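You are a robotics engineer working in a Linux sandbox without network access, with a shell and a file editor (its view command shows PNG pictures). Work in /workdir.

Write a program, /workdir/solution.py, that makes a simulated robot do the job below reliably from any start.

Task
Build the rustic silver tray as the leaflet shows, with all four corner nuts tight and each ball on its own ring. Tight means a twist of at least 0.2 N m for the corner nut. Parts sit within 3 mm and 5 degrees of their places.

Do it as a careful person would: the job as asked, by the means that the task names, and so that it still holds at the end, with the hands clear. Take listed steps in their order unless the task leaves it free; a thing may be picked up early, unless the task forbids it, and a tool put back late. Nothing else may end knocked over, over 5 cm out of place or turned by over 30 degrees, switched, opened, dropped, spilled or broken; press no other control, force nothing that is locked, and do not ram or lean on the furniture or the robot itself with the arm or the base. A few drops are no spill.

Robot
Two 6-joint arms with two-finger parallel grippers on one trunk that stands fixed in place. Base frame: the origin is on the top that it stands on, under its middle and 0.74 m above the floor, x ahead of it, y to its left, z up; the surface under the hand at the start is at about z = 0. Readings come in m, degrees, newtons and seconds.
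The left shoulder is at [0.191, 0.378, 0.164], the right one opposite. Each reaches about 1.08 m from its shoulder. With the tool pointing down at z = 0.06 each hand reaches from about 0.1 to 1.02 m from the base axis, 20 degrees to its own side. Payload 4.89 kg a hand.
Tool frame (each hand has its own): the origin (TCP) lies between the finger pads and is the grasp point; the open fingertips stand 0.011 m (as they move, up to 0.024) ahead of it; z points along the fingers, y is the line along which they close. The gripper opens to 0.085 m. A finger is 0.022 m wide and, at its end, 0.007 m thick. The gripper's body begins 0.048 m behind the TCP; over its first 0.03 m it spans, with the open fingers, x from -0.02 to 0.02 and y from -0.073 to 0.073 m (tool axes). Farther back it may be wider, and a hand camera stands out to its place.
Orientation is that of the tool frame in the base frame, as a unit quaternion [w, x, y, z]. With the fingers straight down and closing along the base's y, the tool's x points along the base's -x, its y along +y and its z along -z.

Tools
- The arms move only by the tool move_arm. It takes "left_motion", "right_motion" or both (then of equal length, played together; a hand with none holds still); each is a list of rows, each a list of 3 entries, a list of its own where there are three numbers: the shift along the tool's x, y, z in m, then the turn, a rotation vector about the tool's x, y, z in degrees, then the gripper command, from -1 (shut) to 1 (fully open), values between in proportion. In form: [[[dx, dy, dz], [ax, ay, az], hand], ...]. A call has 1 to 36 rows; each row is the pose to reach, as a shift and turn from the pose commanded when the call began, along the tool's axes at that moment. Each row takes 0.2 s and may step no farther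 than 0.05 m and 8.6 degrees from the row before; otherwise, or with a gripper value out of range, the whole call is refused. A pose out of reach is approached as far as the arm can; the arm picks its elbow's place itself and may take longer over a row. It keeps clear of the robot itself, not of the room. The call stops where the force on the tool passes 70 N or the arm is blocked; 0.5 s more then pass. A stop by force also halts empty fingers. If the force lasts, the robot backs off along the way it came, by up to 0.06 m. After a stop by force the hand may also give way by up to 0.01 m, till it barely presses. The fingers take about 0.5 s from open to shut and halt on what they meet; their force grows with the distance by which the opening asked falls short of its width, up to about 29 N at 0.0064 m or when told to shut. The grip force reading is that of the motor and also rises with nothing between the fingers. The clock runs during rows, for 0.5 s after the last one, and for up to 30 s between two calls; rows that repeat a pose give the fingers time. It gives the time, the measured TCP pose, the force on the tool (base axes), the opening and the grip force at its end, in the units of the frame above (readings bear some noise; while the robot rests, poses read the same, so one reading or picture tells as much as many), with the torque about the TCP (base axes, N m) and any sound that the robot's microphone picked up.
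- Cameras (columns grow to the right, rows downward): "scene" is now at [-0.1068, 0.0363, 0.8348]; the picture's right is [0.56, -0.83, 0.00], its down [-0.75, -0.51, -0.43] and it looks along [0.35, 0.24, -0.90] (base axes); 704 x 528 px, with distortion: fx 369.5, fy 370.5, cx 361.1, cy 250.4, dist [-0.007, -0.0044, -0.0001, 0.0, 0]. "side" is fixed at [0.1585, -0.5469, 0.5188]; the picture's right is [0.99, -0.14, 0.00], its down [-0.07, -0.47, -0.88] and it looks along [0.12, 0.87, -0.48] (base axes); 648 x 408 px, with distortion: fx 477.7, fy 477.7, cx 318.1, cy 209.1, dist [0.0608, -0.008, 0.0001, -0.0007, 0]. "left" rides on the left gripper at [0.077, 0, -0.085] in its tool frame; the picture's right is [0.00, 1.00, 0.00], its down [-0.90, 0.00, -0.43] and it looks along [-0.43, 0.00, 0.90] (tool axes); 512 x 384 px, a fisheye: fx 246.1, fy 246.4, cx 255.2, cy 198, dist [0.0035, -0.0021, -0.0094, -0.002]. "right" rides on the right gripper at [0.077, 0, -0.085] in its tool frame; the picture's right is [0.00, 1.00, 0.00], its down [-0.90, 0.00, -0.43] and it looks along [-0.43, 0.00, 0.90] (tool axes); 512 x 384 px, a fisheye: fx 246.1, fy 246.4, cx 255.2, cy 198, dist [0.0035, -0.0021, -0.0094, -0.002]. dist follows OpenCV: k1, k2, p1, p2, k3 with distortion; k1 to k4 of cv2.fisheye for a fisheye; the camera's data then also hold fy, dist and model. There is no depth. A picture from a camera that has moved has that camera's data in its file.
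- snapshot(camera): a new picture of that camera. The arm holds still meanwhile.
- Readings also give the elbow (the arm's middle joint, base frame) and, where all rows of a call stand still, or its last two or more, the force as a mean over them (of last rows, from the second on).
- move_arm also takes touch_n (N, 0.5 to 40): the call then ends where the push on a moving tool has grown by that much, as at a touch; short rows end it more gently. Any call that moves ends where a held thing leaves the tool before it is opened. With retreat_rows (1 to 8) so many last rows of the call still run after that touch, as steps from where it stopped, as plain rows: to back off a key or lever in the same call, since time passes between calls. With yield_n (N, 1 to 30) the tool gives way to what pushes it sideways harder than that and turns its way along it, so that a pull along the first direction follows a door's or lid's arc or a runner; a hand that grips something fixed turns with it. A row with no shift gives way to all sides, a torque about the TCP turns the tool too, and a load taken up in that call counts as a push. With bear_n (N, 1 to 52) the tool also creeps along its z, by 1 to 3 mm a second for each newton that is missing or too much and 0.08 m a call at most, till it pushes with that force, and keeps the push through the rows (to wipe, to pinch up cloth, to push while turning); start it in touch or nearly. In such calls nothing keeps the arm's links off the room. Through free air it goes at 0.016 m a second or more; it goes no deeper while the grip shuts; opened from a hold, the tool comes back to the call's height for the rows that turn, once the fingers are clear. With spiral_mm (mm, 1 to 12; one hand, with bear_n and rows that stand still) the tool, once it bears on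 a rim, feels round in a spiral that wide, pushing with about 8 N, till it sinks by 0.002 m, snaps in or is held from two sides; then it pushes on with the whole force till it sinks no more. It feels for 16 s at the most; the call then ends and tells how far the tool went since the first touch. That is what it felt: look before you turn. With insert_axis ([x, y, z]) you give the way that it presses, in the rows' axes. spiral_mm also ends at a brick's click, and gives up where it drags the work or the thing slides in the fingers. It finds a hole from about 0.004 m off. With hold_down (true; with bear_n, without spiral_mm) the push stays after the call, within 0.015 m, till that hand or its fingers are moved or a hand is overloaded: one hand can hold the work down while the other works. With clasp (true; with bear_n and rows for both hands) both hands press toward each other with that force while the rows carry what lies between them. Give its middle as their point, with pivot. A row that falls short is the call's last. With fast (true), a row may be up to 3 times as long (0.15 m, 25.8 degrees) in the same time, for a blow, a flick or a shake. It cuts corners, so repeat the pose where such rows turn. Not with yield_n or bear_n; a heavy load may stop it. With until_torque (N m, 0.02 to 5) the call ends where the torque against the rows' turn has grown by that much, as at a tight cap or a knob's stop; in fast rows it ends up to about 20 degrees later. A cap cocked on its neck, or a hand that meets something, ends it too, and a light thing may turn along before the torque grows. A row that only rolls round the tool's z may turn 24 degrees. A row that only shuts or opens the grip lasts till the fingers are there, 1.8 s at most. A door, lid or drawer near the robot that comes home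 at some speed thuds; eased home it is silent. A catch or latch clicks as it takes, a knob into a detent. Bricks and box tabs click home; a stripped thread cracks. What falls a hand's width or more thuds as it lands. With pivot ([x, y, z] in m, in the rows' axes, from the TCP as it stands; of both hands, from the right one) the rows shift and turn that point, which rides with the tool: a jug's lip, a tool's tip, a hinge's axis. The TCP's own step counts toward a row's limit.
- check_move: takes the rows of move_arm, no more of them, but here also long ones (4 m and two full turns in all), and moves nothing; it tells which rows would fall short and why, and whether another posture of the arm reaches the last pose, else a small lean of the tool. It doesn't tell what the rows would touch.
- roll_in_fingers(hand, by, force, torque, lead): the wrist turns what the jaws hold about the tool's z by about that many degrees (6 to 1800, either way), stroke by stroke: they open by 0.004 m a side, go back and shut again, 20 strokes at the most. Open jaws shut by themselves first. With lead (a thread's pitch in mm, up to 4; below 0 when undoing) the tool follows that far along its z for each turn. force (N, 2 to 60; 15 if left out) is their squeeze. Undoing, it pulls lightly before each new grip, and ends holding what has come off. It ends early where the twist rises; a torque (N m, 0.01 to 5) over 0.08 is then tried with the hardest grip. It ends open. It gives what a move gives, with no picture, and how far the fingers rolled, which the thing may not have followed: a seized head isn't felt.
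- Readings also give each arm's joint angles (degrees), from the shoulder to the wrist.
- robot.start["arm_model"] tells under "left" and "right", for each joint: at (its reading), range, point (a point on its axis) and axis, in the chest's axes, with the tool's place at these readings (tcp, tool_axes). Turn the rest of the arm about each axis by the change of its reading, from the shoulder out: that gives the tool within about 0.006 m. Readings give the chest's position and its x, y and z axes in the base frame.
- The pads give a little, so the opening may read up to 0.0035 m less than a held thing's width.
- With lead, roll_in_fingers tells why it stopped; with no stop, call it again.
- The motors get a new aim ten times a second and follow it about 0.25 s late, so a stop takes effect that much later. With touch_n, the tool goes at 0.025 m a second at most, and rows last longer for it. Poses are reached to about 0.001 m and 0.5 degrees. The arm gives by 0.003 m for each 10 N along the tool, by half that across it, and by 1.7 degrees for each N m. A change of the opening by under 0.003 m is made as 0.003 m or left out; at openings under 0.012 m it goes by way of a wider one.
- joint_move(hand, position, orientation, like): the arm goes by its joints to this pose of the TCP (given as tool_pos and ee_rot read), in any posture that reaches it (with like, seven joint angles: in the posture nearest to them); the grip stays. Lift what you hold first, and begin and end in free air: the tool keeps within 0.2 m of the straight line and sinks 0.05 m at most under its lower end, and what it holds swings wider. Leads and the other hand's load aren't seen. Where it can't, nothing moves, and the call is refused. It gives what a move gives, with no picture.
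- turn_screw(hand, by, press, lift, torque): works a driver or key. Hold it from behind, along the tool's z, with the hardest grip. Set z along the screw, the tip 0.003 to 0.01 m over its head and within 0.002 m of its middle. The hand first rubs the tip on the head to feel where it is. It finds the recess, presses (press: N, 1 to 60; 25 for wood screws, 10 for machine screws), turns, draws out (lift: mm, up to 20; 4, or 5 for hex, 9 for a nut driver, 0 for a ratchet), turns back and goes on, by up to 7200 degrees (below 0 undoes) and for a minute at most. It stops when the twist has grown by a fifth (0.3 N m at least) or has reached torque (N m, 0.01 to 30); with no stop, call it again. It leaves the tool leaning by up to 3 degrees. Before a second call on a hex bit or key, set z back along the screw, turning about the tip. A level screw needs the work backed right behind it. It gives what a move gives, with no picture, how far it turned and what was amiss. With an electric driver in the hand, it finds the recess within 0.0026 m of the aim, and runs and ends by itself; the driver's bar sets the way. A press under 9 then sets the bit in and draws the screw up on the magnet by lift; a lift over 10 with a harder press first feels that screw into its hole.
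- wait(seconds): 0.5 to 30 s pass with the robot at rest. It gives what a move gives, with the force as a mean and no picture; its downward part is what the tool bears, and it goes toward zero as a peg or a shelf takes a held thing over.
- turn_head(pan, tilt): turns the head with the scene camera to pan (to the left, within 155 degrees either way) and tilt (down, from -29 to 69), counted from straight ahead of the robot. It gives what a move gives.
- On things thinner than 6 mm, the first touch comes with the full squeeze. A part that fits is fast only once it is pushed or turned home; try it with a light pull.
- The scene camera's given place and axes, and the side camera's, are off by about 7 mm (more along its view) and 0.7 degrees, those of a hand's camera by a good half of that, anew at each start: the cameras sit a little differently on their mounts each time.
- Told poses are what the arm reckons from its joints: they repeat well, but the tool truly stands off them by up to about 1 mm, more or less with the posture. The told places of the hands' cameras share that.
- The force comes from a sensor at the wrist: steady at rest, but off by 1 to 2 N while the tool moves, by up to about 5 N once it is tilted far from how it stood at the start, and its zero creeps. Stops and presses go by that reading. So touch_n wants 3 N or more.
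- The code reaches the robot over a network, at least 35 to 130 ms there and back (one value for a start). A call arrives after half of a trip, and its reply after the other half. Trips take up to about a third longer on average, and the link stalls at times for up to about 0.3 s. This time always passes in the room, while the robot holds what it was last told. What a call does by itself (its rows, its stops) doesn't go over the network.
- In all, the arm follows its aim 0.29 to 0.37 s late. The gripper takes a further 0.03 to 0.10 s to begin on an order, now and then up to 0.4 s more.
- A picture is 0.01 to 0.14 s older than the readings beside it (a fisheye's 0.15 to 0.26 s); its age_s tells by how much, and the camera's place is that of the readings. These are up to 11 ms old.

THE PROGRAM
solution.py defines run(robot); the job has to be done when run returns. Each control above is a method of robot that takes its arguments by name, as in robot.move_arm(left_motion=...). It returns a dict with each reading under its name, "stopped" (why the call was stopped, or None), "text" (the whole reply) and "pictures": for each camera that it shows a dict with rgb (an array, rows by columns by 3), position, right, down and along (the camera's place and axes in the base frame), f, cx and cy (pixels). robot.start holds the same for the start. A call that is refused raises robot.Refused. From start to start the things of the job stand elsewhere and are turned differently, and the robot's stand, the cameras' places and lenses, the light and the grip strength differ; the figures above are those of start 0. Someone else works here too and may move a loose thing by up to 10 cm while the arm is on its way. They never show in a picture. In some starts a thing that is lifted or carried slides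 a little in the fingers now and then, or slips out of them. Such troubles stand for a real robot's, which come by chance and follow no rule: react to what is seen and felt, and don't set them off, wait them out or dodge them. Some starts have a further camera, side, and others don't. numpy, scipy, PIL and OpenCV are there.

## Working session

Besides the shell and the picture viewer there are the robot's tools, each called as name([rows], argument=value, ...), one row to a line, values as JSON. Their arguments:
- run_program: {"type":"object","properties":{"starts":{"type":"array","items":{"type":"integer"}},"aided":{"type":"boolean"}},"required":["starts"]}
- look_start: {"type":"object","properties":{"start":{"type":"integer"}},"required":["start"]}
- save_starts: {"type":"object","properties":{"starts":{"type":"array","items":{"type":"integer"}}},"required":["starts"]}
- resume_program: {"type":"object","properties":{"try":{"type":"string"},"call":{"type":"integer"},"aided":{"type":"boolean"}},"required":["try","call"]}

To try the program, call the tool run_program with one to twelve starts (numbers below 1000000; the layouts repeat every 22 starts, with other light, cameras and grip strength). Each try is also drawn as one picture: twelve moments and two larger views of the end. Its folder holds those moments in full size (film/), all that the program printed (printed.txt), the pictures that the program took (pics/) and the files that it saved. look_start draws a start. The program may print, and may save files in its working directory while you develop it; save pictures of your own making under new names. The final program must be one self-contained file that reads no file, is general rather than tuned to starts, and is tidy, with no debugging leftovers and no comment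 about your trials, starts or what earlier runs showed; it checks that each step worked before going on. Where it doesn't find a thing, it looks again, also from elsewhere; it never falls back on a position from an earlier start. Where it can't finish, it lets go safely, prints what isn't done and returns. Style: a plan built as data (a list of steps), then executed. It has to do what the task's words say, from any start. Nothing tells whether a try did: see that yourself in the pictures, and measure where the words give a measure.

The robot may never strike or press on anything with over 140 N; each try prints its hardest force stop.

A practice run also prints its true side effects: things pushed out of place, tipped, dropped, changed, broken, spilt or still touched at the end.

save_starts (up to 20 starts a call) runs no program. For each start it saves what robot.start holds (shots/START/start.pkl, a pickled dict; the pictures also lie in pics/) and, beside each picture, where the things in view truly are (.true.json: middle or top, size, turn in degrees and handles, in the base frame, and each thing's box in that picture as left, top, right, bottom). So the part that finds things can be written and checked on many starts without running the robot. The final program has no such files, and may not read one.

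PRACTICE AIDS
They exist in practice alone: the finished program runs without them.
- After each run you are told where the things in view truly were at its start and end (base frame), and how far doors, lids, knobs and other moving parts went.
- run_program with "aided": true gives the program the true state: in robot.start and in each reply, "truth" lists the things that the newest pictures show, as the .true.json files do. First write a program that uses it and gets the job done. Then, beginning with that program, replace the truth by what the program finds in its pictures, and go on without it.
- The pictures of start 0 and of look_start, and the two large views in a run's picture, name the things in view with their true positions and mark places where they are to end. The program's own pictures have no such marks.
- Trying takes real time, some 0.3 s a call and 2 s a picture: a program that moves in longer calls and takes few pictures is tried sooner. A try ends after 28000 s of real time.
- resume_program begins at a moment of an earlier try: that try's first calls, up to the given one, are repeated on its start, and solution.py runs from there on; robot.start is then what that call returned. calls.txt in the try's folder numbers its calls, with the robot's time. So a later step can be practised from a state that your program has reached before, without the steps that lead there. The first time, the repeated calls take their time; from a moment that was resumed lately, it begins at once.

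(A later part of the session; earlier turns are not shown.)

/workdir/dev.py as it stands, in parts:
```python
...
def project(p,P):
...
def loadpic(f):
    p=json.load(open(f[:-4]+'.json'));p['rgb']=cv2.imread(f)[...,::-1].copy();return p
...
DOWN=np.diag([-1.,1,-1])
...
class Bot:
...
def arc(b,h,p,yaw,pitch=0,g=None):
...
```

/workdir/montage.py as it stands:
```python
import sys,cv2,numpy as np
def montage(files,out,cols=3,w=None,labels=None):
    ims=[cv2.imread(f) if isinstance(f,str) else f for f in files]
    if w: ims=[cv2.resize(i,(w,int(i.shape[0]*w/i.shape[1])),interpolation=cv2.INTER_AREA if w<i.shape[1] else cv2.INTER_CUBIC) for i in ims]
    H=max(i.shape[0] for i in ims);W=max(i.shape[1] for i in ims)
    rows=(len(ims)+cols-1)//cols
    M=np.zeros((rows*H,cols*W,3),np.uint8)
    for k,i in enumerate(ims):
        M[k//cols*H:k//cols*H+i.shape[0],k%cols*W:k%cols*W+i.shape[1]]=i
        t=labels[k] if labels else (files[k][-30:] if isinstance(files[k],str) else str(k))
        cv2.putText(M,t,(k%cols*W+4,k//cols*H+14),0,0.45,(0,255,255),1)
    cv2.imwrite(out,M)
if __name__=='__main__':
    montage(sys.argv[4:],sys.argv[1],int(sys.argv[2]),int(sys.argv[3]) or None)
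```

View /workdir/v/m1.png

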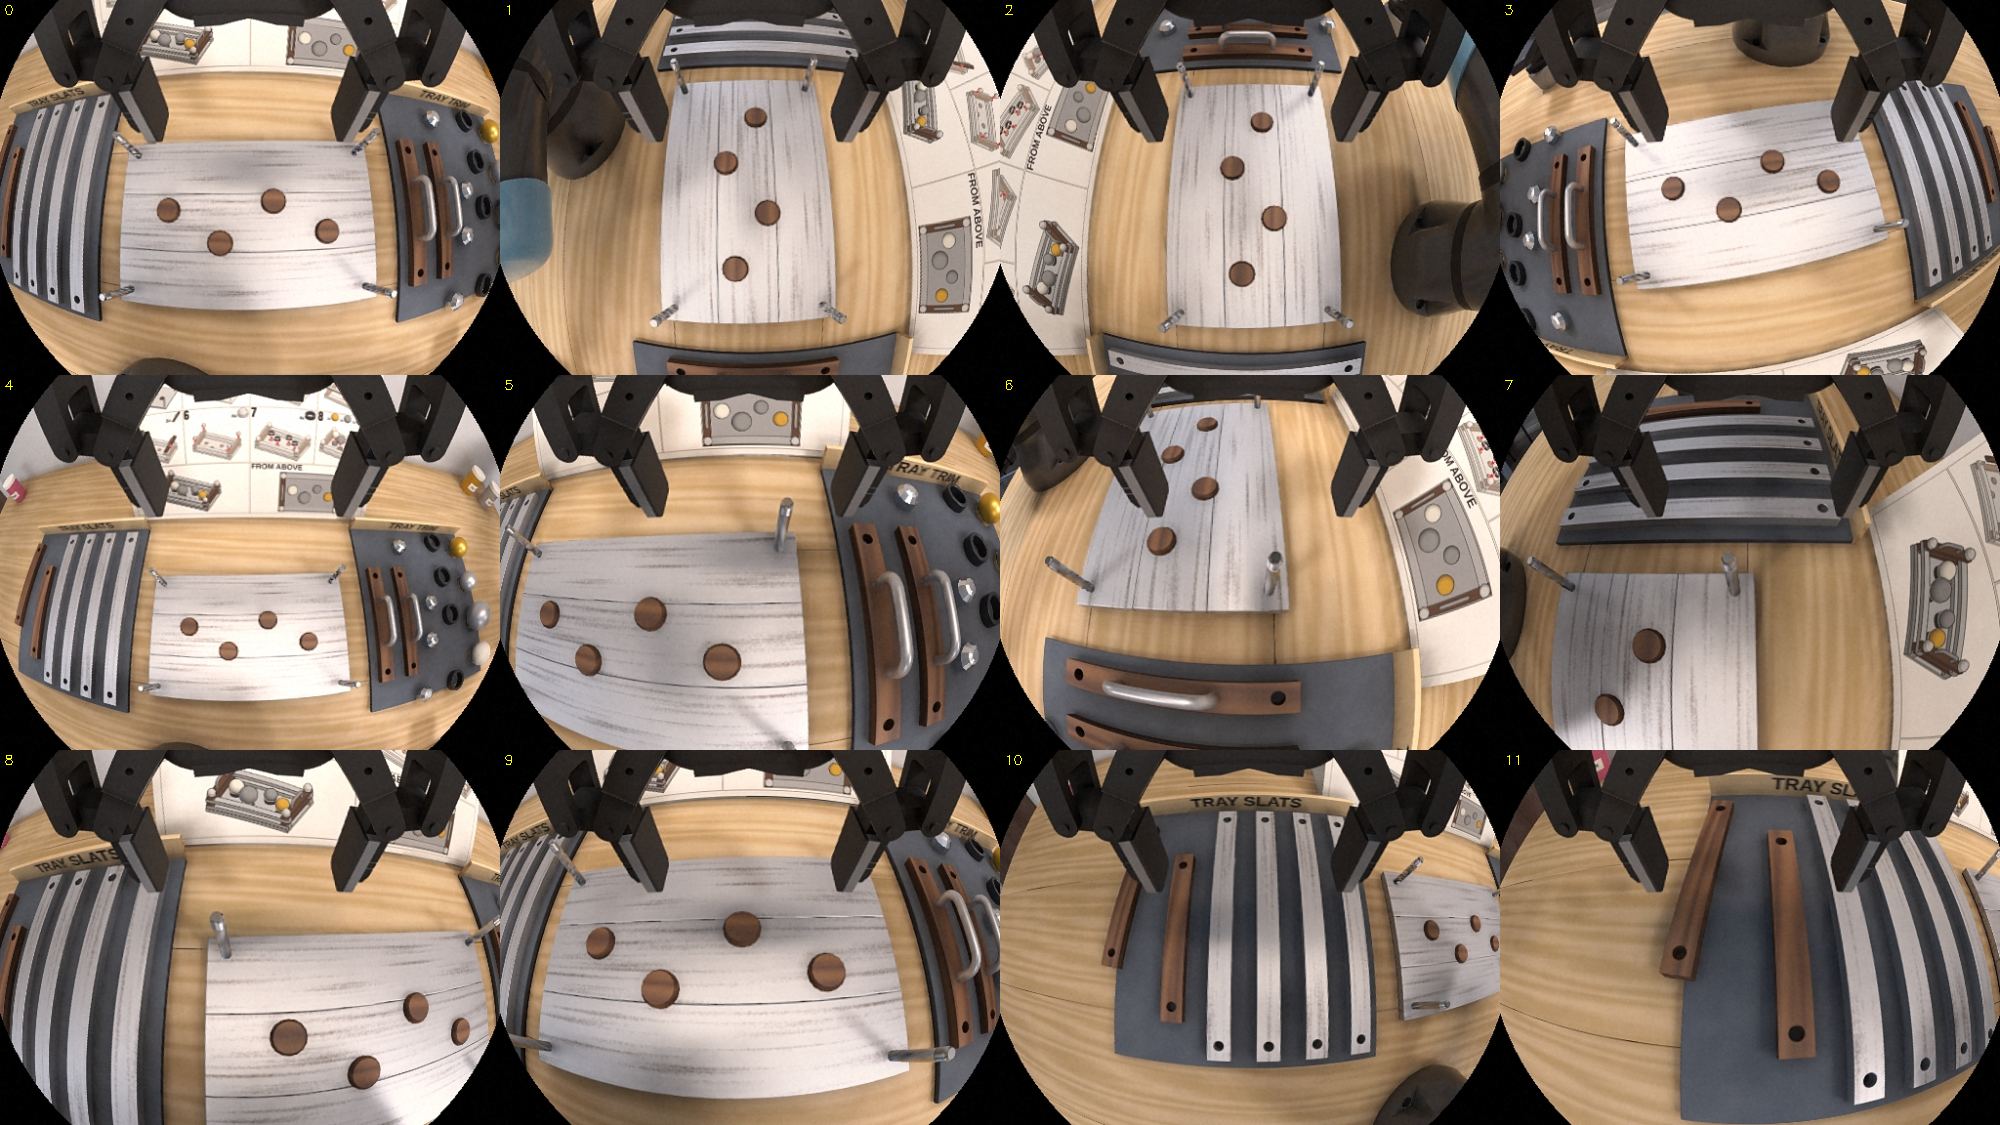

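View /workdir/v/m2.png

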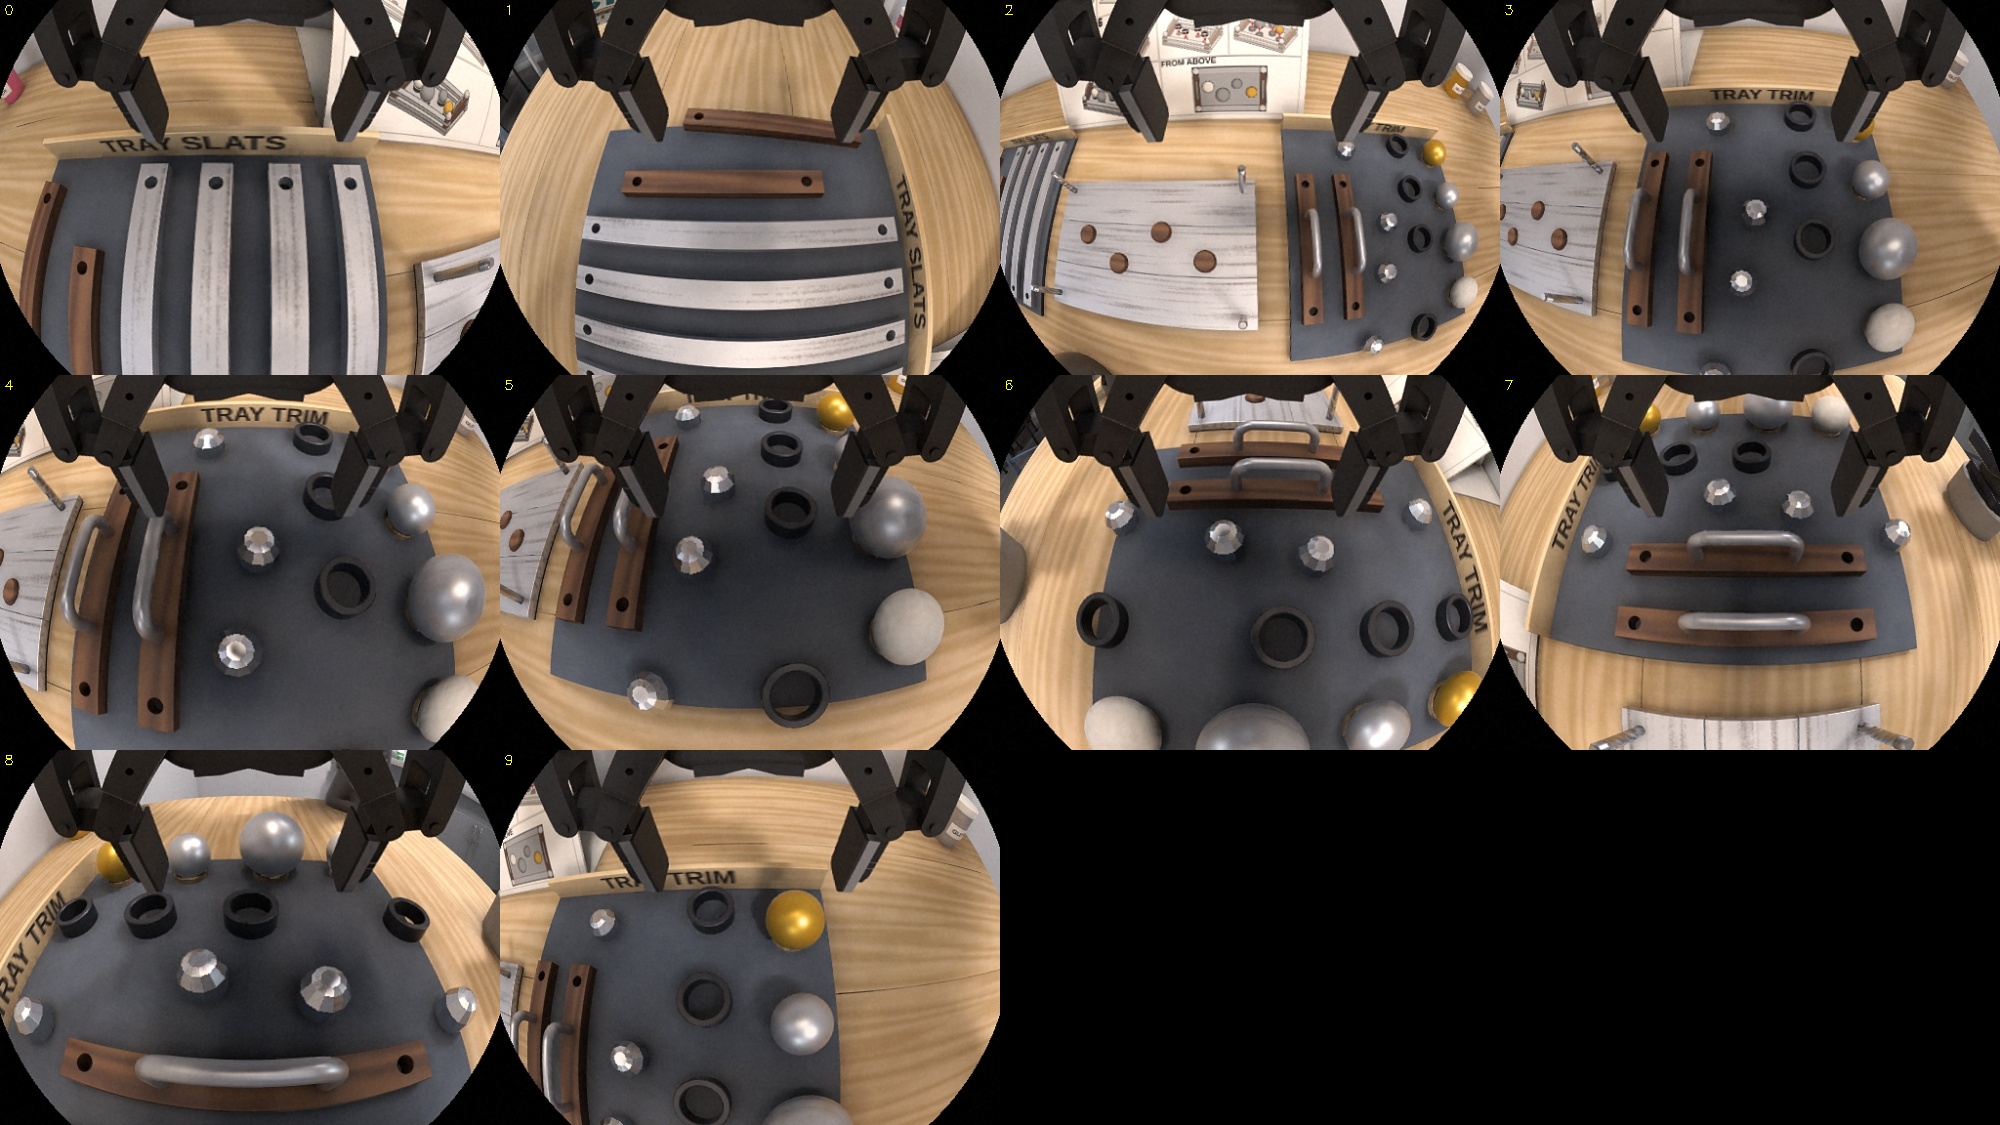

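```bash
cd /workdir; cat > geo.py <<'E'
from dev import *
import glob
from scipy.optimize import least_squares
from scipy.ndimage import map_coordinates
from montage import montage
fs=sorted(glob.glob('runs/003_start0/pics/*_left.png'))[1:]
P=[loadpic(f) for f in fs]
def cal(p,c):
    R=np.array([p['right'],p['down'],p['along']]);u,_,vt=np.linalg.svd(R);R=u@vt
    q=dict(p);q['position']=np.array(p['position'])+R.T@c[:3]
    q['right'],q['down'],q['along']=Rot.from_rotvec(c[3:6]).as_matrix()@R
    return q
def measure(q,X,T,w):
    uv=project(q,X);t=project(q,X+T*1e-4)-uv;t/=np.linalg.norm(t,axis=1,keepdims=True);n=t[:,::-1]*[1,-1]
    s=np.arange(-w-1,w+1.01,0.25)
    im=q['rgb'].astype(np.float32)
    pr=0
    for k in(-1,0,1):
        g=(uv[:,None]+s[None,:,None]*n[:,None]+k*t[:,None]).astype(np.float32)
        pr=pr+np.stack([map_coordinates(im[...,c],[g[...,1],g[...,0]],order=1) for c in range(3)],-1)/3
    d=np.linalg.norm(pr[:,6:]-pr[:,:-6],axis=2);s=s[3:-3]
    k=np.clip(d.argmax(1),1,d.shape[1]-2);i=np.arange(len(k))
    W=np.maximum(d-0.6*d[i,k][:,None],0)*(abs(s[None]-s[k][:,None])<1.6)
    off=(W*s).sum(1)/(W.sum(1)+1e-9)
    ok=(d[i,k]>12)&(uv[:,0]>5)&(uv[:,0]<507)&(uv[:,1]>5)&(uv[:,1]<380)&~((uv[:,1]>232)&(abs(uv[:,0]-255)>72))&(uv[:,1]<345)&(np.hypot(uv[:,0]-255,uv[:,1]-198)<255)
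    return uv+off[:,None]*n,n,ok
def Rz(a): return Rot.from_euler('z',a).as_matrix()
# params: cal6, floor x,y,yaw, ztop, pegs 8, peg r, peg h, halfL, halfW
def floor_pts(x,eye):
    o=np.array([x[6],x[7],0]);R=Rz(x[8]);e=R.T@(eye-o)
    X=[];T=[]
    a=np.linspace(0,2*np.pi,32,endpoint=False);n=np.c_[np.cos(a),np.sin(a),0*a];t=np.c_[-n[:,1],n[:,0],0*a]
    for k in range(4):
        c=np.r_[x[10+2*k:12+2*k],x[9]];p=c+n*x[18]
        near=((e-p)*n).sum(1)>0
        p[:,2]+=np.where(near,0,x[19]);X.append(p);T.append(t)
    for s in(-1,1):
        l=np.linspace(-.11,.11,16);X.append(np.c_[l,0*l+s*x[21],0*l+x[9]]);T.append(np.tile([1,0,0],(16,1)) if s*e[1]<x[21] else np.full((16,3),np.nan))
        l=np.linspace(-.06,.06,10);X.append(np.c_[0*l+s*x[20],l,0*l+x[9]]);T.append(np.tile([0,1,0],(10,1)) if s*e[0]<x[20] else np.full((10,3),np.nan))
    return np.vstack(X)@R.T+o,np.vstack(T)@R.T
if __name__=='__main__':
    x=np.r_[np.zeros(6),0.296,0.332,np.radians(-89),0.010,-.082,.011,-.027,-.021,.027,.021,.082,-.011,0.0125,0.004,0.14,0.09]
    V=[0,1,2,3,4,5,6,7,8,9,14]
    for w in(12,8,5,3,2,2):
        M=[]
        for v in V:
            q=cal(P[v],x[:6]);X,T=floor_pts(x,q['position']);good=~np.isnan(T[:,0]);T[~good]=1
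            uv,n,ok=measure(q,X,T,w);M.append((v,uv,n,ok&good,q['position']))
        x0=x.copy()
        def res(x):
            r=[((project(cal(P[v],x[:6]),floor_pts(x,e)[0])-uv)*n).sum(1)[ok] for v,uv,n,ok,e in M]
            return np.concatenate(r+[(x[9:]-x0[9:])*(1e4 if w>4 else 1)])
        s=least_squares(res,x,loss='cauchy',f_scale=w/5,x_scale=1e-3);x=s.x
        print(w,np.median(abs(s.fun)))
    np.set_printoptions(suppress=True,precision=2)
    print('cal mm',x[:3]*1e3,'deg',np.degrees(x[3:6]),'floor',x[6:8]*1e3,np.degrees(x[8]),x[9:]*1e3)
    np.save('x.npy',x)
    for v,uv,n,ok,e in M:
        def r1(y):
            xx=x.copy();xx[6:10]+=y;return ((project(cal(P[v],x[:6]),floor_pts(xx,e)[0])-uv)*n).sum(1)[ok]
        s=least_squares(r1,np.zeros(4),loss='cauchy',f_scale=.4,x_scale=1e-3);print(v,s.x[[0,1,3]]*1e3,np.degrees(s.x[2]).round(3),np.median(abs(s.fun)).round(2),ok.sum())
E
python3 geo.py
```

```text
12 0.22701896104358005
8 0.1430432971912819
5 0.13098611250210246
3 0.1273764773115437
2 0.12618433863861026
2 0.12698519650109047
cal mm [-0.42  0.7   4.38] deg [ 0.25 -0.08 -0.02] floor [295.48 332.43] -88.92863584032503 [ 12.03 -82.09  12.06 -27.09 -20.94  26.98  21.03  81.97 -11.97  12.9
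   3.45 139.34  89.34]
0 [ 0.14 -0.02  0.2 ] -0.019 0.08 175
1 [ 0.04  0.01 -0.37] -0.038 0.1 173
2 [-0.08 -0.05 -0.2 ] -0.025 0.08 171
3 [ 0.14 -0.03  0.01] 0.011 0.11 172
4 [ 0.03 -0.28 -0.35] 0.02 0.09 180
5 [-0.13 -0.07  0.21] 0.013 0.11 163
6 [-0.02 -0.08  0.33] 0.006 0.12 125
7 [-0.22  0.08 -0.03] -0.11 0.1 88
8 [ 0.03  0.04 -0.13] 0.01 0.1 158
9 [ 0.04  0.04 -0.08] 0.02 0.12 171
14 [-0.11 -0.17  0.35] 0.01 0.07 180
```

```bash
cd /workdir; cat > geo2.py <<'E'
from geo import *
x=np.load('x.npy');Q=[cal(p,x[:6]) for p in P]
np.set_printoptions(suppress=True,precision=2)
def circ(c,r,N=32):
    a=np.linspace(0,2*np.pi,N,endpoint=False);n=np.c_[np.cos(a),np.sin(a),0*a];return np.array(c)+n*r,np.c_[-n[:,1],n[:,0],0*a]
def fit(fn,y,V,ws=(4,3,2,2)):
    y=np.array(y,float)
    for w in ws:
        M=[(v,)+measure(Q[v],*fn(y,Q[v]['position']),w) for v in V]
        s=least_squares(lambda y:np.concatenate([((project(Q[v],fn(y,Q[v]['position'])[0])-uv)*n).sum(1)[ok] for v,uv,n,ok in M]),y,loss='cauchy',f_scale=w/5,x_scale=1e-3);y=s.x
    print(y*1e3,np.median(abs(s.fun)).round(2));return y
def crop(v,c,size,curves=(),S=480):
    q=Q[v];e=q['position'];a=np.array(c)-e;a/=np.linalg.norm(a);r=np.cross(a,[0,0,1.]);r/=np.linalg.norm(r);d=np.cross(a,r)
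    g=np.linspace(-size/2,size/2,S);G=np.array(c)+g[None,:,None]*r+g[:,None,None]*d
    uv=project(q,G).astype(np.float32);im=cv2.remap(q['rgb'],uv[...,0],uv[...,1],cv2.INTER_CUBIC)[...,::-1]
    im=(255*(im/255.)**0.65).astype(np.uint8).copy()
    D=np.linalg.norm(np.array(c)-e)
    for X in curves:
        Y=X-e;Y=Y*(D/(Y@a))[:,None]
        for u,w in zip(Y@r,Y@d):cv2.circle(im,(int(round((u/size+.5)*(S-1))),int(round((w/size+.5)*(S-1)))),1,(0,0,255),-1)
    return im
if __name__=='__main__':
    print('holes')
    for c,V in[((0.189,0.668),[10,11]),((0.189,0.622),[10,11,13]),((0.447,0.622),[10,12,13]),((0.447,0.576),[10,12,13]),((0.224,0.714),[10,11,13]),((0.382,0.714),[10,11,13]),((0.224,0.082),[15,16,17,19,20]),((0.382,0.082),[15,16,19,20])]:
        fit(lambda y,e:circ([y[0],y[1],0.02],y[2]),[*c,0.005],V)
    o=np.array([x[6],x[7],0]);R=Rz(x[8])
    def post(y,e,k):
        c=o+R@np.array([y[0],y[1],0]);d=c-e;d[2]=0;d/=np.linalg.norm(d);s=np.array([-d[1],d[0],0]);z=np.linspace(0.02,0.055,12)[:,None]*[0,0,1]
        return np.vstack([c+s*y[2]+z,c-s*y[2]+z]),np.tile([0,0,1.],(24,1))
    print('posts')
    for sx,sy,V in[(1,1,[0,2,5,6,14]),(-1,1,[0,1,7,8,9]),(1,-1,[0,1,2,6,9]),(-1,-1,[0,1,2,7,9])]:
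        fit(lambda y,e:post(y,e,0),[sx*.129,sy*.079,0.004],V)
    pc=o+R@np.array([.129,.079,0]);pd=o+R@np.array([-.129,.079,0])
    ims=[crop(v,c+[0,0,.045],0.07,[circ(c+[0,0,z],0.004,16)[0] for z in(0.012,0.06,0.071)]) for v,c in[(5,pc),(6,pc),(8,pd),(7,pd)]]
    n=tri([(Q[20],(511-326*512/500,383-(990-750)*512/500)),(Q[16],(511-236*512/500,383-(654-375)*512/500))]);print(n)
    n=np.r_[n[:2],0]
    ims+=[crop(v,n+[0,0,.02],0.05,[circ(n+[0,0,z],r,24)[0] for z,r in((0.008,.012),(0.022,.012),(0.032,0.006))]) for v in(16,18,20,19)]
    c=np.array([0.299,-0.029,0])
    ims+=[crop(v,c+[0,0,.02],0.06,[circ(c+[0,0,z],r,24)[0] for z,r in((0.008,.019),(0.023,.019),(0.023,0.014))]) for v in(18,20)]
    c=np.array([0.303,0.082,0])
    bar=np.array([[0.303+t,0.082,z] for t in np.arange(-.05,.051,.005) for z in(0.02,0.044,.052)])
    ims+=[crop(v,c+[0,0,.035],0.12,[bar]) for v in(18,17)]
    montage(ims,'v/m1.png',4)
E
python3 geo2.py
```

```text
holes
[192.48 668.51   4.86] 0.15
[192.55 622.56   4.72] 0.16
[442.22 622.5    4.71] 0.14
[442.27 576.49   4.72] 0.17
[227.42 714.4    4.83] 0.12
[377.48 714.44   4.63] 0.05
[227.3   82.41   4.8 ] 0.19
[377.5   82.32   4.76] 0.14
posts
[129.04  77.74   0.  ] 0.75
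[-128.59   79.31    4.88] 1.08
[124.82 -74.97   3.78] 0.16
[-125.08  -74.86    3.87] 0.2
[0.26 0.04 0.02]
```

View /workdir/v/m1.png

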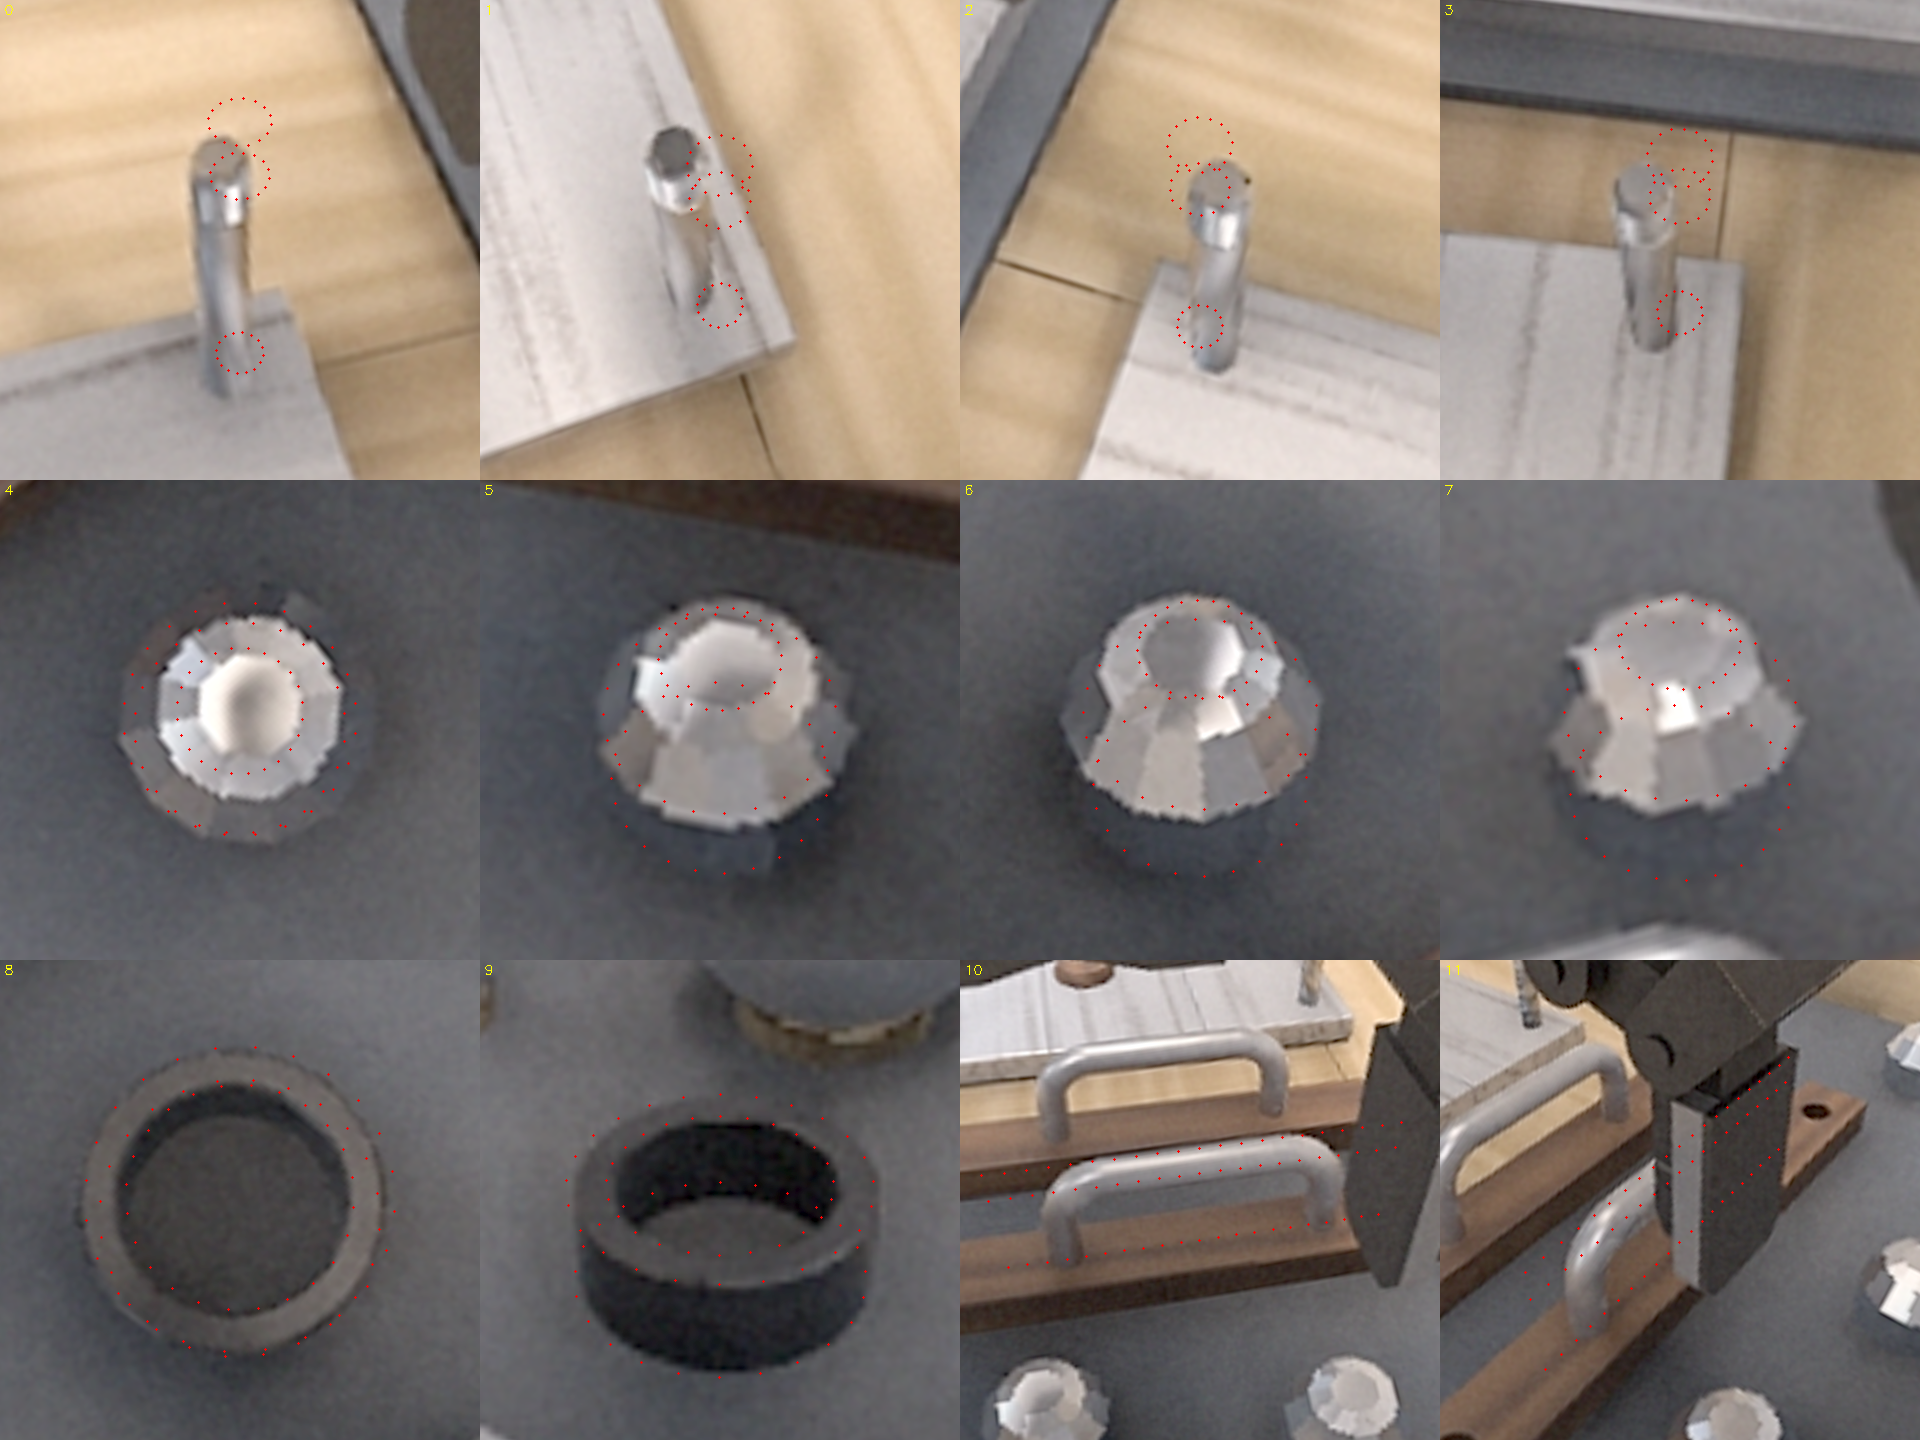

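```bash
cd /workdir; cat > solution.py <<'E'
import sys,time; sys.path.insert(0,'/workdir')
from dev import *
def run(robot):
    np.set_printoptions(suppress=True,precision=2,linewidth=200)
    b=Bot(robot)
    h='left'
    r=arc(b,h,[0.37,0.33,0.13],0)
    def cam():
        p=robot.snapshot(camera=h)['pictures'][h];return np.array([p['right'],p['down'],p['along']]).T
    C0=cam();p0=np.array(r['left_tool_pos'])
    tot=np.zeros(6)
    def st(*rows):
        nonlocal tot
        r=robot.move_arm(left_motion=[[list(np.array(d[:3])*1e-3),list(d[3:]),1] for d in rows]);tot+=rows[-1]
        C=cam();rv=Rot.from_matrix(C@C0.T).as_rotvec(degrees=True)
        print(tot,'->',DOWN.T@(np.array(r['left_tool_pos'])-p0)*1e3,DOWN.T@rv,r['left_joint angles'],r['clock'])
    for i in range(8): st([0,0,0,0,0,0.15])
    for i in range(8): st([0,0,0,0,0,-0.15])
    for i in range(8): st([0.3,0,0,0,0,0])
    for i in range(8): st([-0.3,0,0,0,0,0])
    for i in range(6): st([0,0.3,0,0,0,0])
    for i in range(6): st([0,-0.3,0,0,0,0])
    print('approach from above')
    for d in ([0,0,0,0,0,0],[0,0,0,0,0,0],[0.3,0,0,0,0,0],[0.3,0,0,0,0,0],[0,0.3,0,0,0,0],[0,0.3,0,0,0,0],[0,0,0,0,0,0.1],[0,0,0,0,0,0.1],[0,0,0,0,0,-0.1],[0,0,0,0,0,-0.1]):
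        st(np.array(d)+[0,0,-8,0,0,0],np.array(d)+[0,0,-8,0,0,0],np.array(d,float))
    print('dither')
    for d in ([0,0,0,0,0,0],[0,0,0,0,0,0],[0.3,0,0,0,0,0],[0.3,0,0,0,0,0],[0,0.3,0,0,0,0],[0,0.3,0,0,0,0],[0,0,0,0,0,0.1],[0,0,0,0,0,0.1],[0,0,0,0,0,-0.1],[0,0,0,0,0,-0.1]):
        k=np.array([2,2,-3,1,1,1.5]);d=np.array(d,float)
        st(d+k,d+k,d)
    print('down')
    for i in range(8): st([0,0,3,0,0,0])
E
```

```text
(no output)
```

run_program(starts=[0])

```text
start 0: the program ran to its end; ended at 81 s after 146 calls; force stops 0; side effects: none; picture: runs/004_start0/film.png
truly, at the start (base frame, m): plank floor middle [0.296, 0.332, 0.035], turned -89.0 degrees; long slat middle [0.318, 0.53, 0.014], turned 0.0 degrees; long slat middle [0.318, 0.576, 0.014], turned 0.0 degrees; long slat middle [0.318, 0.622, 0.014], turned 0.0 degrees; long slat middle [0.318, 0.668, 0.014], turned 0.0 degrees; short slat middle [0.303, 0.714, 0.014], turned 0.0 degrees; short slat middle [0.353, 0.778, 0.014], turned 174.0 degrees; tray handle middle [0.303, 0.132, 0.03], turned 0.0 degrees; tray handle middle [0.303, 0.082, 0.03], turned 0.0 degrees; ball ring middle [0.177, -0.024, 0.016], turned 119.0 degrees; white plastered ball middle [0.208, -0.093, 0.033], turned -90.0 degrees; ball ring middle [0.299, -0.029, 0.016], turned -90.0 degrees; large silver ball middle [0.281, -0.093, 0.039], turned -90.0 degrees; ball ring middle [0.372, -0.029, 0.016], turned -90.0 degrees; small silver ball middle [0.354, -0.093, 0.029], turned -90.0 degrees; ball ring middle [0.445, -0.029, 0.016], turned -90.0 degrees
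truly, at the end (base frame, m): plank floor middle [0.296, 0.332, 0.035], turned -89.0 degrees; long slat middle [0.318, 0.53, 0.014], turned 0.0 degrees; long slat middle [0.318, 0.576, 0.014], turned 0.0 degrees; long slat middle [0.318, 0.622, 0.014], turned 0.0 degrees; long slat middle [0.318, 0.668, 0.014], turned 0.0 degrees; short slat middle [0.303, 0.714, 0.014], turned 0.0 degrees; short slat middle [0.353, 0.778, 0.014], turned 174.0 degrees; tray handle middle [0.303, 0.132, 0.03], turned 0.0 degrees; tray handle middle [0.303, 0.082, 0.03], turned 0.0 degrees; ball ring middle [0.177, -0.024, 0.016], turned 119.0 degrees; white plastered ball middle [0.208, -0.093, 0.033], turned -90.0 degrees; ball ring middle [0.299, -0.029, 0.016], turned -90.0 degrees; large silver ball middle [0.281, -0.093, 0.039], turned -90.0 degrees; ball ring middle [0.372, -0.029, 0.016], turned -90.0 degrees; small silver ball middle [0.354, -0.093, 0.029], turned -90.0 degrees; ball ring middle [0.445, -0.029, 0.016], turned -90.0 degrees
-> [ 1.   0.2 -0.7] [0.11 0.09 0.02] [-8.3, -20.8, 0.0, 139.6, 118.9, 90.2, -8.6] 57.2
[0.6 0.6 0.  0.  0.  0.1] -> [ 1.   0.2 -0.4] [0.11 0.08 0.02] [-8.3, -20.8, 0.0, 139.6, 118.9, 90.2, -8.6] 58.5
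[ 0.6  0.6  0.   0.   0.  -0. ] -> [ 0.7  0.2 -0.4] [0.11 0.08 0.02] [-8.3, -20.7, 0.0, 139.6, 119.0, 90.2, -8.6] 59.9
dither
[ 0.6  0.6  0.   0.   0.  -0. ] -> [ 0.7  0.3 -0.3] [ 0.08  0.12 -0.35] [-8.3, -20.7, 0.0, 139.6, 119.0, 90.2, -8.2] 61.2
[ 0.6  0.6  0.   0.   0.  -0. ] -> [ 0.9  0.3 -0.6] [ 0.2   0.17 -0.28] [-8.4, -20.8, 0.0, 139.6, 118.8, 90.1, -8.4] 62.6
[ 0.9  0.6  0.   0.   0.  -0. ] -> [ 0.8  0.3 -0.4] [ 0.14  0.09 -0.32] [-8.3, -20.8, 0.0, 139.6, 118.9, 90.2, -8.3] 64.0
[ 1.2  0.6  0.   0.   0.  -0. ] -> [ 1.6 -0.2 -0.3] [ 0.31  0.08 -0.17] [-8.4, -20.9, 0.0, 139.7, 118.8, 90.0, -8.5] 65.3
[ 1.2  0.9  0.   0.   0.  -0. ] -> [ 2.   0.8 -0.2] [ 0.24  0.1  -0.16] [-8.5, -20.9, 0.0, 139.7, 118.8, 90.0, -8.6] 66.8
[ 1.2  1.2  0.   0.   0.  -0. ] -> [ 1.7  0.4 -0.5] [ 0.32  0.05 -0.35] [-8.5, -21.0, 0.0, 139.7, 118.8, 90.0, -8.4] 68.1
[1.2 1.2 0.  0.  0.  0.1] -> [ 1.7  0.8 -0.6] [ 0.38  0.07 -0.24] [-8.7, -21.0, 0.0, 139.7, 118.7, 89.9, -8.8] 69.5
[1.2 1.2 0.  0.  0.  0.2] -> [ 1.6  0.5 -0.5] [ 0.38  0.03 -0.09] [-8.6, -21.1, 0.0, 139.7, 118.8, 89.9, -8.8] 70.8
[1.2 1.2 0.  0.  0.  0.1] -> [ 1.5  0.5 -0.5] [ 0.39  0.   -0.07] [-8.7, -21.0, 0.0, 139.7, 118.7, 89.9, -8.9] 72.3
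[ 1.2  1.2  0.   0.   0.  -0. ] -> [ 1.3  0.7 -0.1] [ 0.41  0.02 -0.2 ] [-8.7, -20.9, 0.0, 139.7, 118.8, 89.8, -8.7] 73.7
down
[ 1.2  1.2  3.   0.   0.  -0. ] -> [1.4 0.7 2.3] [ 0.35 -0.12 -0.12] [-8.6, -20.8, 0.0, 140.2, 119.6, 89.9, -8.8] 74.6
[ 1.2  1.2  6.   0.   0.  -0. ] -> [1.3 0.6 5.8] [ 0.35 -0.07 -0.14] [-8.6, -20.4, 0.0, 140.5, 120.3, 89.9, -8.8] 75.6
[ 1.2  1.2  9.   0.   0.  -0. ] -> [1.5 0.9 8.9] [ 0.36 -0.07 -0.14] [-8.6, -20.1, 0.0, 140.8, 121.0, 89.9, -8.8] 76.5
[ 1.2  1.2 12.   0.   0.  -0. ] -> [ 1.4  0.7 12. ] [ 0.35 -0.09 -0.15] [-8.6, -19.7, 0.0, 141.2, 121.7, 89.9, -8.8] 77.5
[ 1.2  1.2 15.   0.   0.  -0. ] -> [ 1.6  0.9 14.8] [ 0.37 -0.05 -0.14] [-8.6, -19.4, 0.0, 141.5, 122.3, 89.9, -8.8] 78.4
[ 1.2  1.2 18.   0.   0.  -0. ] -> [ 1.6  0.7 17.7] [ 0.36 -0.09 -0.15] [-8.6, -19.1, 0.0, 141.8, 122.9, 89.9, -8.8] 79.4
[ 1.2  1.2 21.   0.   0.  -0. ] -> [ 1.2  0.7 20.9] [ 0.35 -0.07 -0.15] [-8.6, -18.7, 0.0, 142.1, 123.6, 89.9, -8.7] 80.3
[ 1.2  1.2 24.   0.   0.  -0. ] -> [ 1.5  0.7 23.8] [ 0.37 -0.07 -0.13] [-8.6, -18.3, 0.0, 142.4, 124.3, 89.9, -8.7] 81.3
```

```bash
cd /workdir; head -30 runs/004*/printed.txt; echo ...; tail -n +31 runs/004*/printed.txt | cut -c1-100 | head -15
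```

```text
[0.   0.   0.   0.   0.   0.15] -> [-0.3  0.2 -0.1] [0.09 0.05 0.02] [-8.3, -20.5, 0.0, 139.6, 119.1, 90.2, -8.6] 5.1
[0.  0.  0.  0.  0.  0.3] -> [-0.3  0.3 -0.1] [0.09 0.05 0.03] [-8.3, -20.5, 0.0, 139.6, 119.1, 90.2, -8.6] 6.0
[0.   0.   0.   0.   0.   0.45] -> [-0.3  0.2 -0.1] [0.09 0.05 0.03] [-8.3, -20.5, 0.0, 139.6, 119.1, 90.2, -8.6] 7.0
[0.  0.  0.  0.  0.  0.6] -> [ 0.6 -0.3 -0.2] [0.08 0.05 0.55] [-8.2, -20.7, 0.0, 139.7, 119.1, 90.2, -9.0] 8.0
[0.   0.   0.   0.   0.   0.75] -> [ 0.5 -0.3 -0.3] [0.08 0.05 0.53] [-8.2, -20.7, 0.0, 139.7, 119.1, 90.2, -9.0] 8.9
[0.  0.  0.  0.  0.  0.9] -> [ 0.6 -0.3 -0.3] [0.08 0.05 0.53] [-8.2, -20.7, 0.0, 139.7, 119.1, 90.2, -9.0] 9.9
[0.   0.   0.   0.   0.   1.05] -> [ 0.5 -0.3 -0.3] [0.08 0.05 0.53] [-8.2, -20.7, 0.0, 139.7, 119.1, 90.2, -9.0] 10.8
[0.  0.  0.  0.  0.  1.2] -> [ 0.6 -0.3 -0.2] [0.09 0.05 1.04] [-8.2, -20.7, 0.0, 139.7, 119.1, 90.2, -9.5] 11.8
[0.   0.   0.   0.   0.   1.05] -> [ 0.6 -0.3 -0.2] [0.09 0.05 1.03] [-8.2, -20.7, 0.0, 139.7, 119.1, 90.2, -9.5] 12.8
[0.  0.  0.  0.  0.  0.9] -> [ 0.6 -0.3 -0.2] [0.09 0.05 0.51] [-8.2, -20.7, 0.0, 139.7, 119.1, 90.2, -9.0] 13.7
[0.   0.   0.   0.   0.   0.75] -> [ 0.6 -0.3 -0.2] [0.09 0.05 0.52] [-8.2, -20.7, 0.0, 139.7, 119.1, 90.2, -9.0] 14.7
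[0.  0.  0.  0.  0.  0.6] -> [ 0.6 -0.3 -0.2] [0.09 0.05 0.52] [-8.2, -20.7, 0.0, 139.7, 119.1, 90.2, -9.0] 15.6
[0.   0.   0.   0.   0.   0.45] -> [ 0.6 -0.3 -0.2] [0.09 0.05 0.52] [-8.2, -20.7, 0.0, 139.7, 119.1, 90.2, -9.0] 16.6
[0.  0.  0.  0.  0.  0.3] -> [ 0.6 -0.3 -0.2] [0.11 0.07 0.02] [-8.2, -20.7, 0.0, 139.7, 119.1, 90.2, -8.5] 17.5
[0.   0.   0.   0.   0.   0.15] -> [ 0.6 -0.3 -0.2] [0.1  0.07 0.03] [-8.2, -20.7, 0.0, 139.7, 119.1, 90.2, -8.5] 18.5
[ 0.  0.  0.  0.  0. -0.] -> [ 0.6 -0.3 -0.2] [0.11 0.07 0.03] [-8.2, -20.7, 0.0, 139.7, 119.1, 90.2, -8.5] 19.4
[ 0.3  0.   0.   0.   0.  -0. ] -> [ 0.6 -0.3 -0.1] [0.11 0.07 0.03] [-8.2, -20.7, 0.0, 139.7, 119.1, 90.2, -8.5] 20.4
[ 0.6  0.   0.   0.   0.  -0. ] -> [ 0.6 -0.3 -0.2] [0.1  0.07 0.03] [-8.2, -20.7, 0.0, 139.7, 119.1, 90.2, -8.5] 21.4
[ 0.9  0.   0.   0.   0.  -0. ] -> [ 0.6 -0.3 -0.2] [0.11 0.07 0.03] [-8.2, -20.7, 0.0, 139.7, 119.1, 90.2, -8.5] 22.3
[ 1.2  0.   0.   0.   0.  -0. ] -> [ 0.6 -0.3 -0.2] [0.1  0.07 0.03] [-8.2, -20.7, 0.0, 139.7, 119.1, 90.2, -8.5] 23.3
[ 1.5  0.   0.   0.   0.  -0. ] -> [ 1.2 -0.8 -0.8] [0.1  0.06 0.04] [-8.1, -20.8, 0.0, 139.6, 118.9, 90.2, -8.4] 24.2
[ 1.8  0.   0.   0.   0.  -0. ] -> [ 2.   0.1 -0.6] [0.11 0.08 0.01] [-8.3, -21.0, 0.0, 139.8, 118.8, 90.2, -8.6] 25.2
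[ 2.1  0.   0.   0.   0.  -0. ] -> [ 1.9  0.1 -0.7] [0.11 0.08 0.01] [-8.3, -21.0, 0.0, 139.7, 118.8, 90.2, -8.6] 26.1
[ 2.4  0.   0.   0.   0.  -0. ] -> [ 2.7 -0.4 -0.4] [0.1  0.06 0.02] [-8.2, -21.1, 0.0, 139.8, 118.8, 90.2, -8.5] 27.1
[ 2.1  0.   0.   0.   0.  -0. ] -> [ 2.5 -0.3 -0.4] [0.1  0.06 0.02] [-8.2, -21.1, 0.0, 139.8, 118.8, 90.2, -8.5] 28.1
[ 1.8  0.   0.   0.   0.  -0. ] -> [ 2.6 -0.3 -0.4] [0.1  0.06 0.02] [-8.2, -21.1, 0.0, 139.8, 118.8, 90.2, -8.5] 29.1
[ 1.5  0.   0.   0.   0.  -0. ] -> [ 1.8  0.1 -0.7] [0.11 0.05 0.02] [-8.3, -20.9, 0.0, 139.7, 118.9, 90.2, -8.6] 30.0
[ 1.2  0.   0.   0.   0.  -0. ] -> [ 1.3 -0.2 -0.5] [0.09 0.07 0.03] [-8.2, -20.8, 0.0, 139.7, 119.0, 90.2, -8.5] 31.0
[ 0.9  0.   0.   0.   0.  -0. ] -> [ 1.3 -0.1 -0.5] [0.09 0.06 0.03] [-8.2, -20.8, 0.0, 139.7, 118.9, 90.2, -8.5] 31.9
[ 0.6  0.   0.   0.   0.  -0. ] -> [ 1.3 -0.2 -0.5] [0.09 0.07 0.03] [-8.2, -20.8, 0.0, 139.7, 118.9, 90.2, -8.5] 32.9
...
[ 0.3  0.   0.   0.   0.  -0. ] -> [ 0.4  0.  -0.6] [0.11 0.08 0.02] [-8.3, -20.7, 0.0, 139.6, 119.0
[-0.  0.  0.  0.  0. -0.] -> [-0.1 -0.6 -0.5] [0.1  0.05 0.03] [-8.1, -20.5, 0.0, 139.5, 119.1, 90.2
[-0.   0.3  0.   0.   0.  -0. ] -> [ 0.5  0.2 -0.1] [0.12 0.06 0.04] [-8.3, -20.7, 0.0, 139.6, 119.0
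[-0.   0.6  0.   0.   0.  -0. ] -> [ 0.5  0.3 -0.1] [0.1  0.05 0.03] [-8.3, -20.7, 0.0, 139.6, 119.0
[-0.   0.9  0.   0.   0.  -0. ] -> [ 0.5  0.3 -0.1] [0.1  0.05 0.03] [-8.3, -20.7, 0.0, 139.6, 119.0
[-0.   1.2  0.   0.   0.  -0. ] -> [-0.3  1.1 -0.4] [0.1  0.05 0.02] [-8.4, -20.5, 0.0, 139.6, 119.1
[-0.   1.5  0.   0.   0.  -0. ] -> [0.3 1.6 0.1] [0.11 0.07 0.06] [-8.5, -20.7, 0.0, 139.7, 119.0, 9
[-0.   1.8  0.   0.   0.  -0. ] -> [0.2 1.6 0. ] [0.09 0.07 0.05] [-8.5, -20.7, 0.0, 139.6, 119.0, 9
[-0.   1.5  0.   0.   0.  -0. ] -> [0.2 1.6 0. ] [0.09 0.06 0.05] [-8.5, -20.7, 0.0, 139.6, 119.0, 9
[-0.   1.2  0.   0.   0.  -0. ] -> [-0.3  0.9 -0.3] [0.09 0.07 0.02] [-8.3, -20.5, 0.0, 139.6, 119.1
[-0.   0.9  0.   0.   0.  -0. ] -> [-0.3  0.8 -0.2] [0.11 0.07 0.04] [-8.3, -20.5, 0.0, 139.6, 119.1
[-0.   0.6  0.   0.   0.  -0. ] -> [-0.3  0.8 -0.2] [0.11 0.07 0.04] [-8.3, -20.5, 0.0, 139.6, 119.1
[-0.   0.3  0.   0.   0.  -0. ] -> [ 0.5  0.3 -0.2] [0.1  0.09 0.02] [-8.3, -20.7, 0.0, 139.6, 119.1
[-0. -0.  0.  0.  0. -0.] -> [ 0.4  0.3 -0.3] [0.1  0.09 0.02] [-8.3, -20.7, 0.0, 139.6, 119.1, 90.2
approach from above
```

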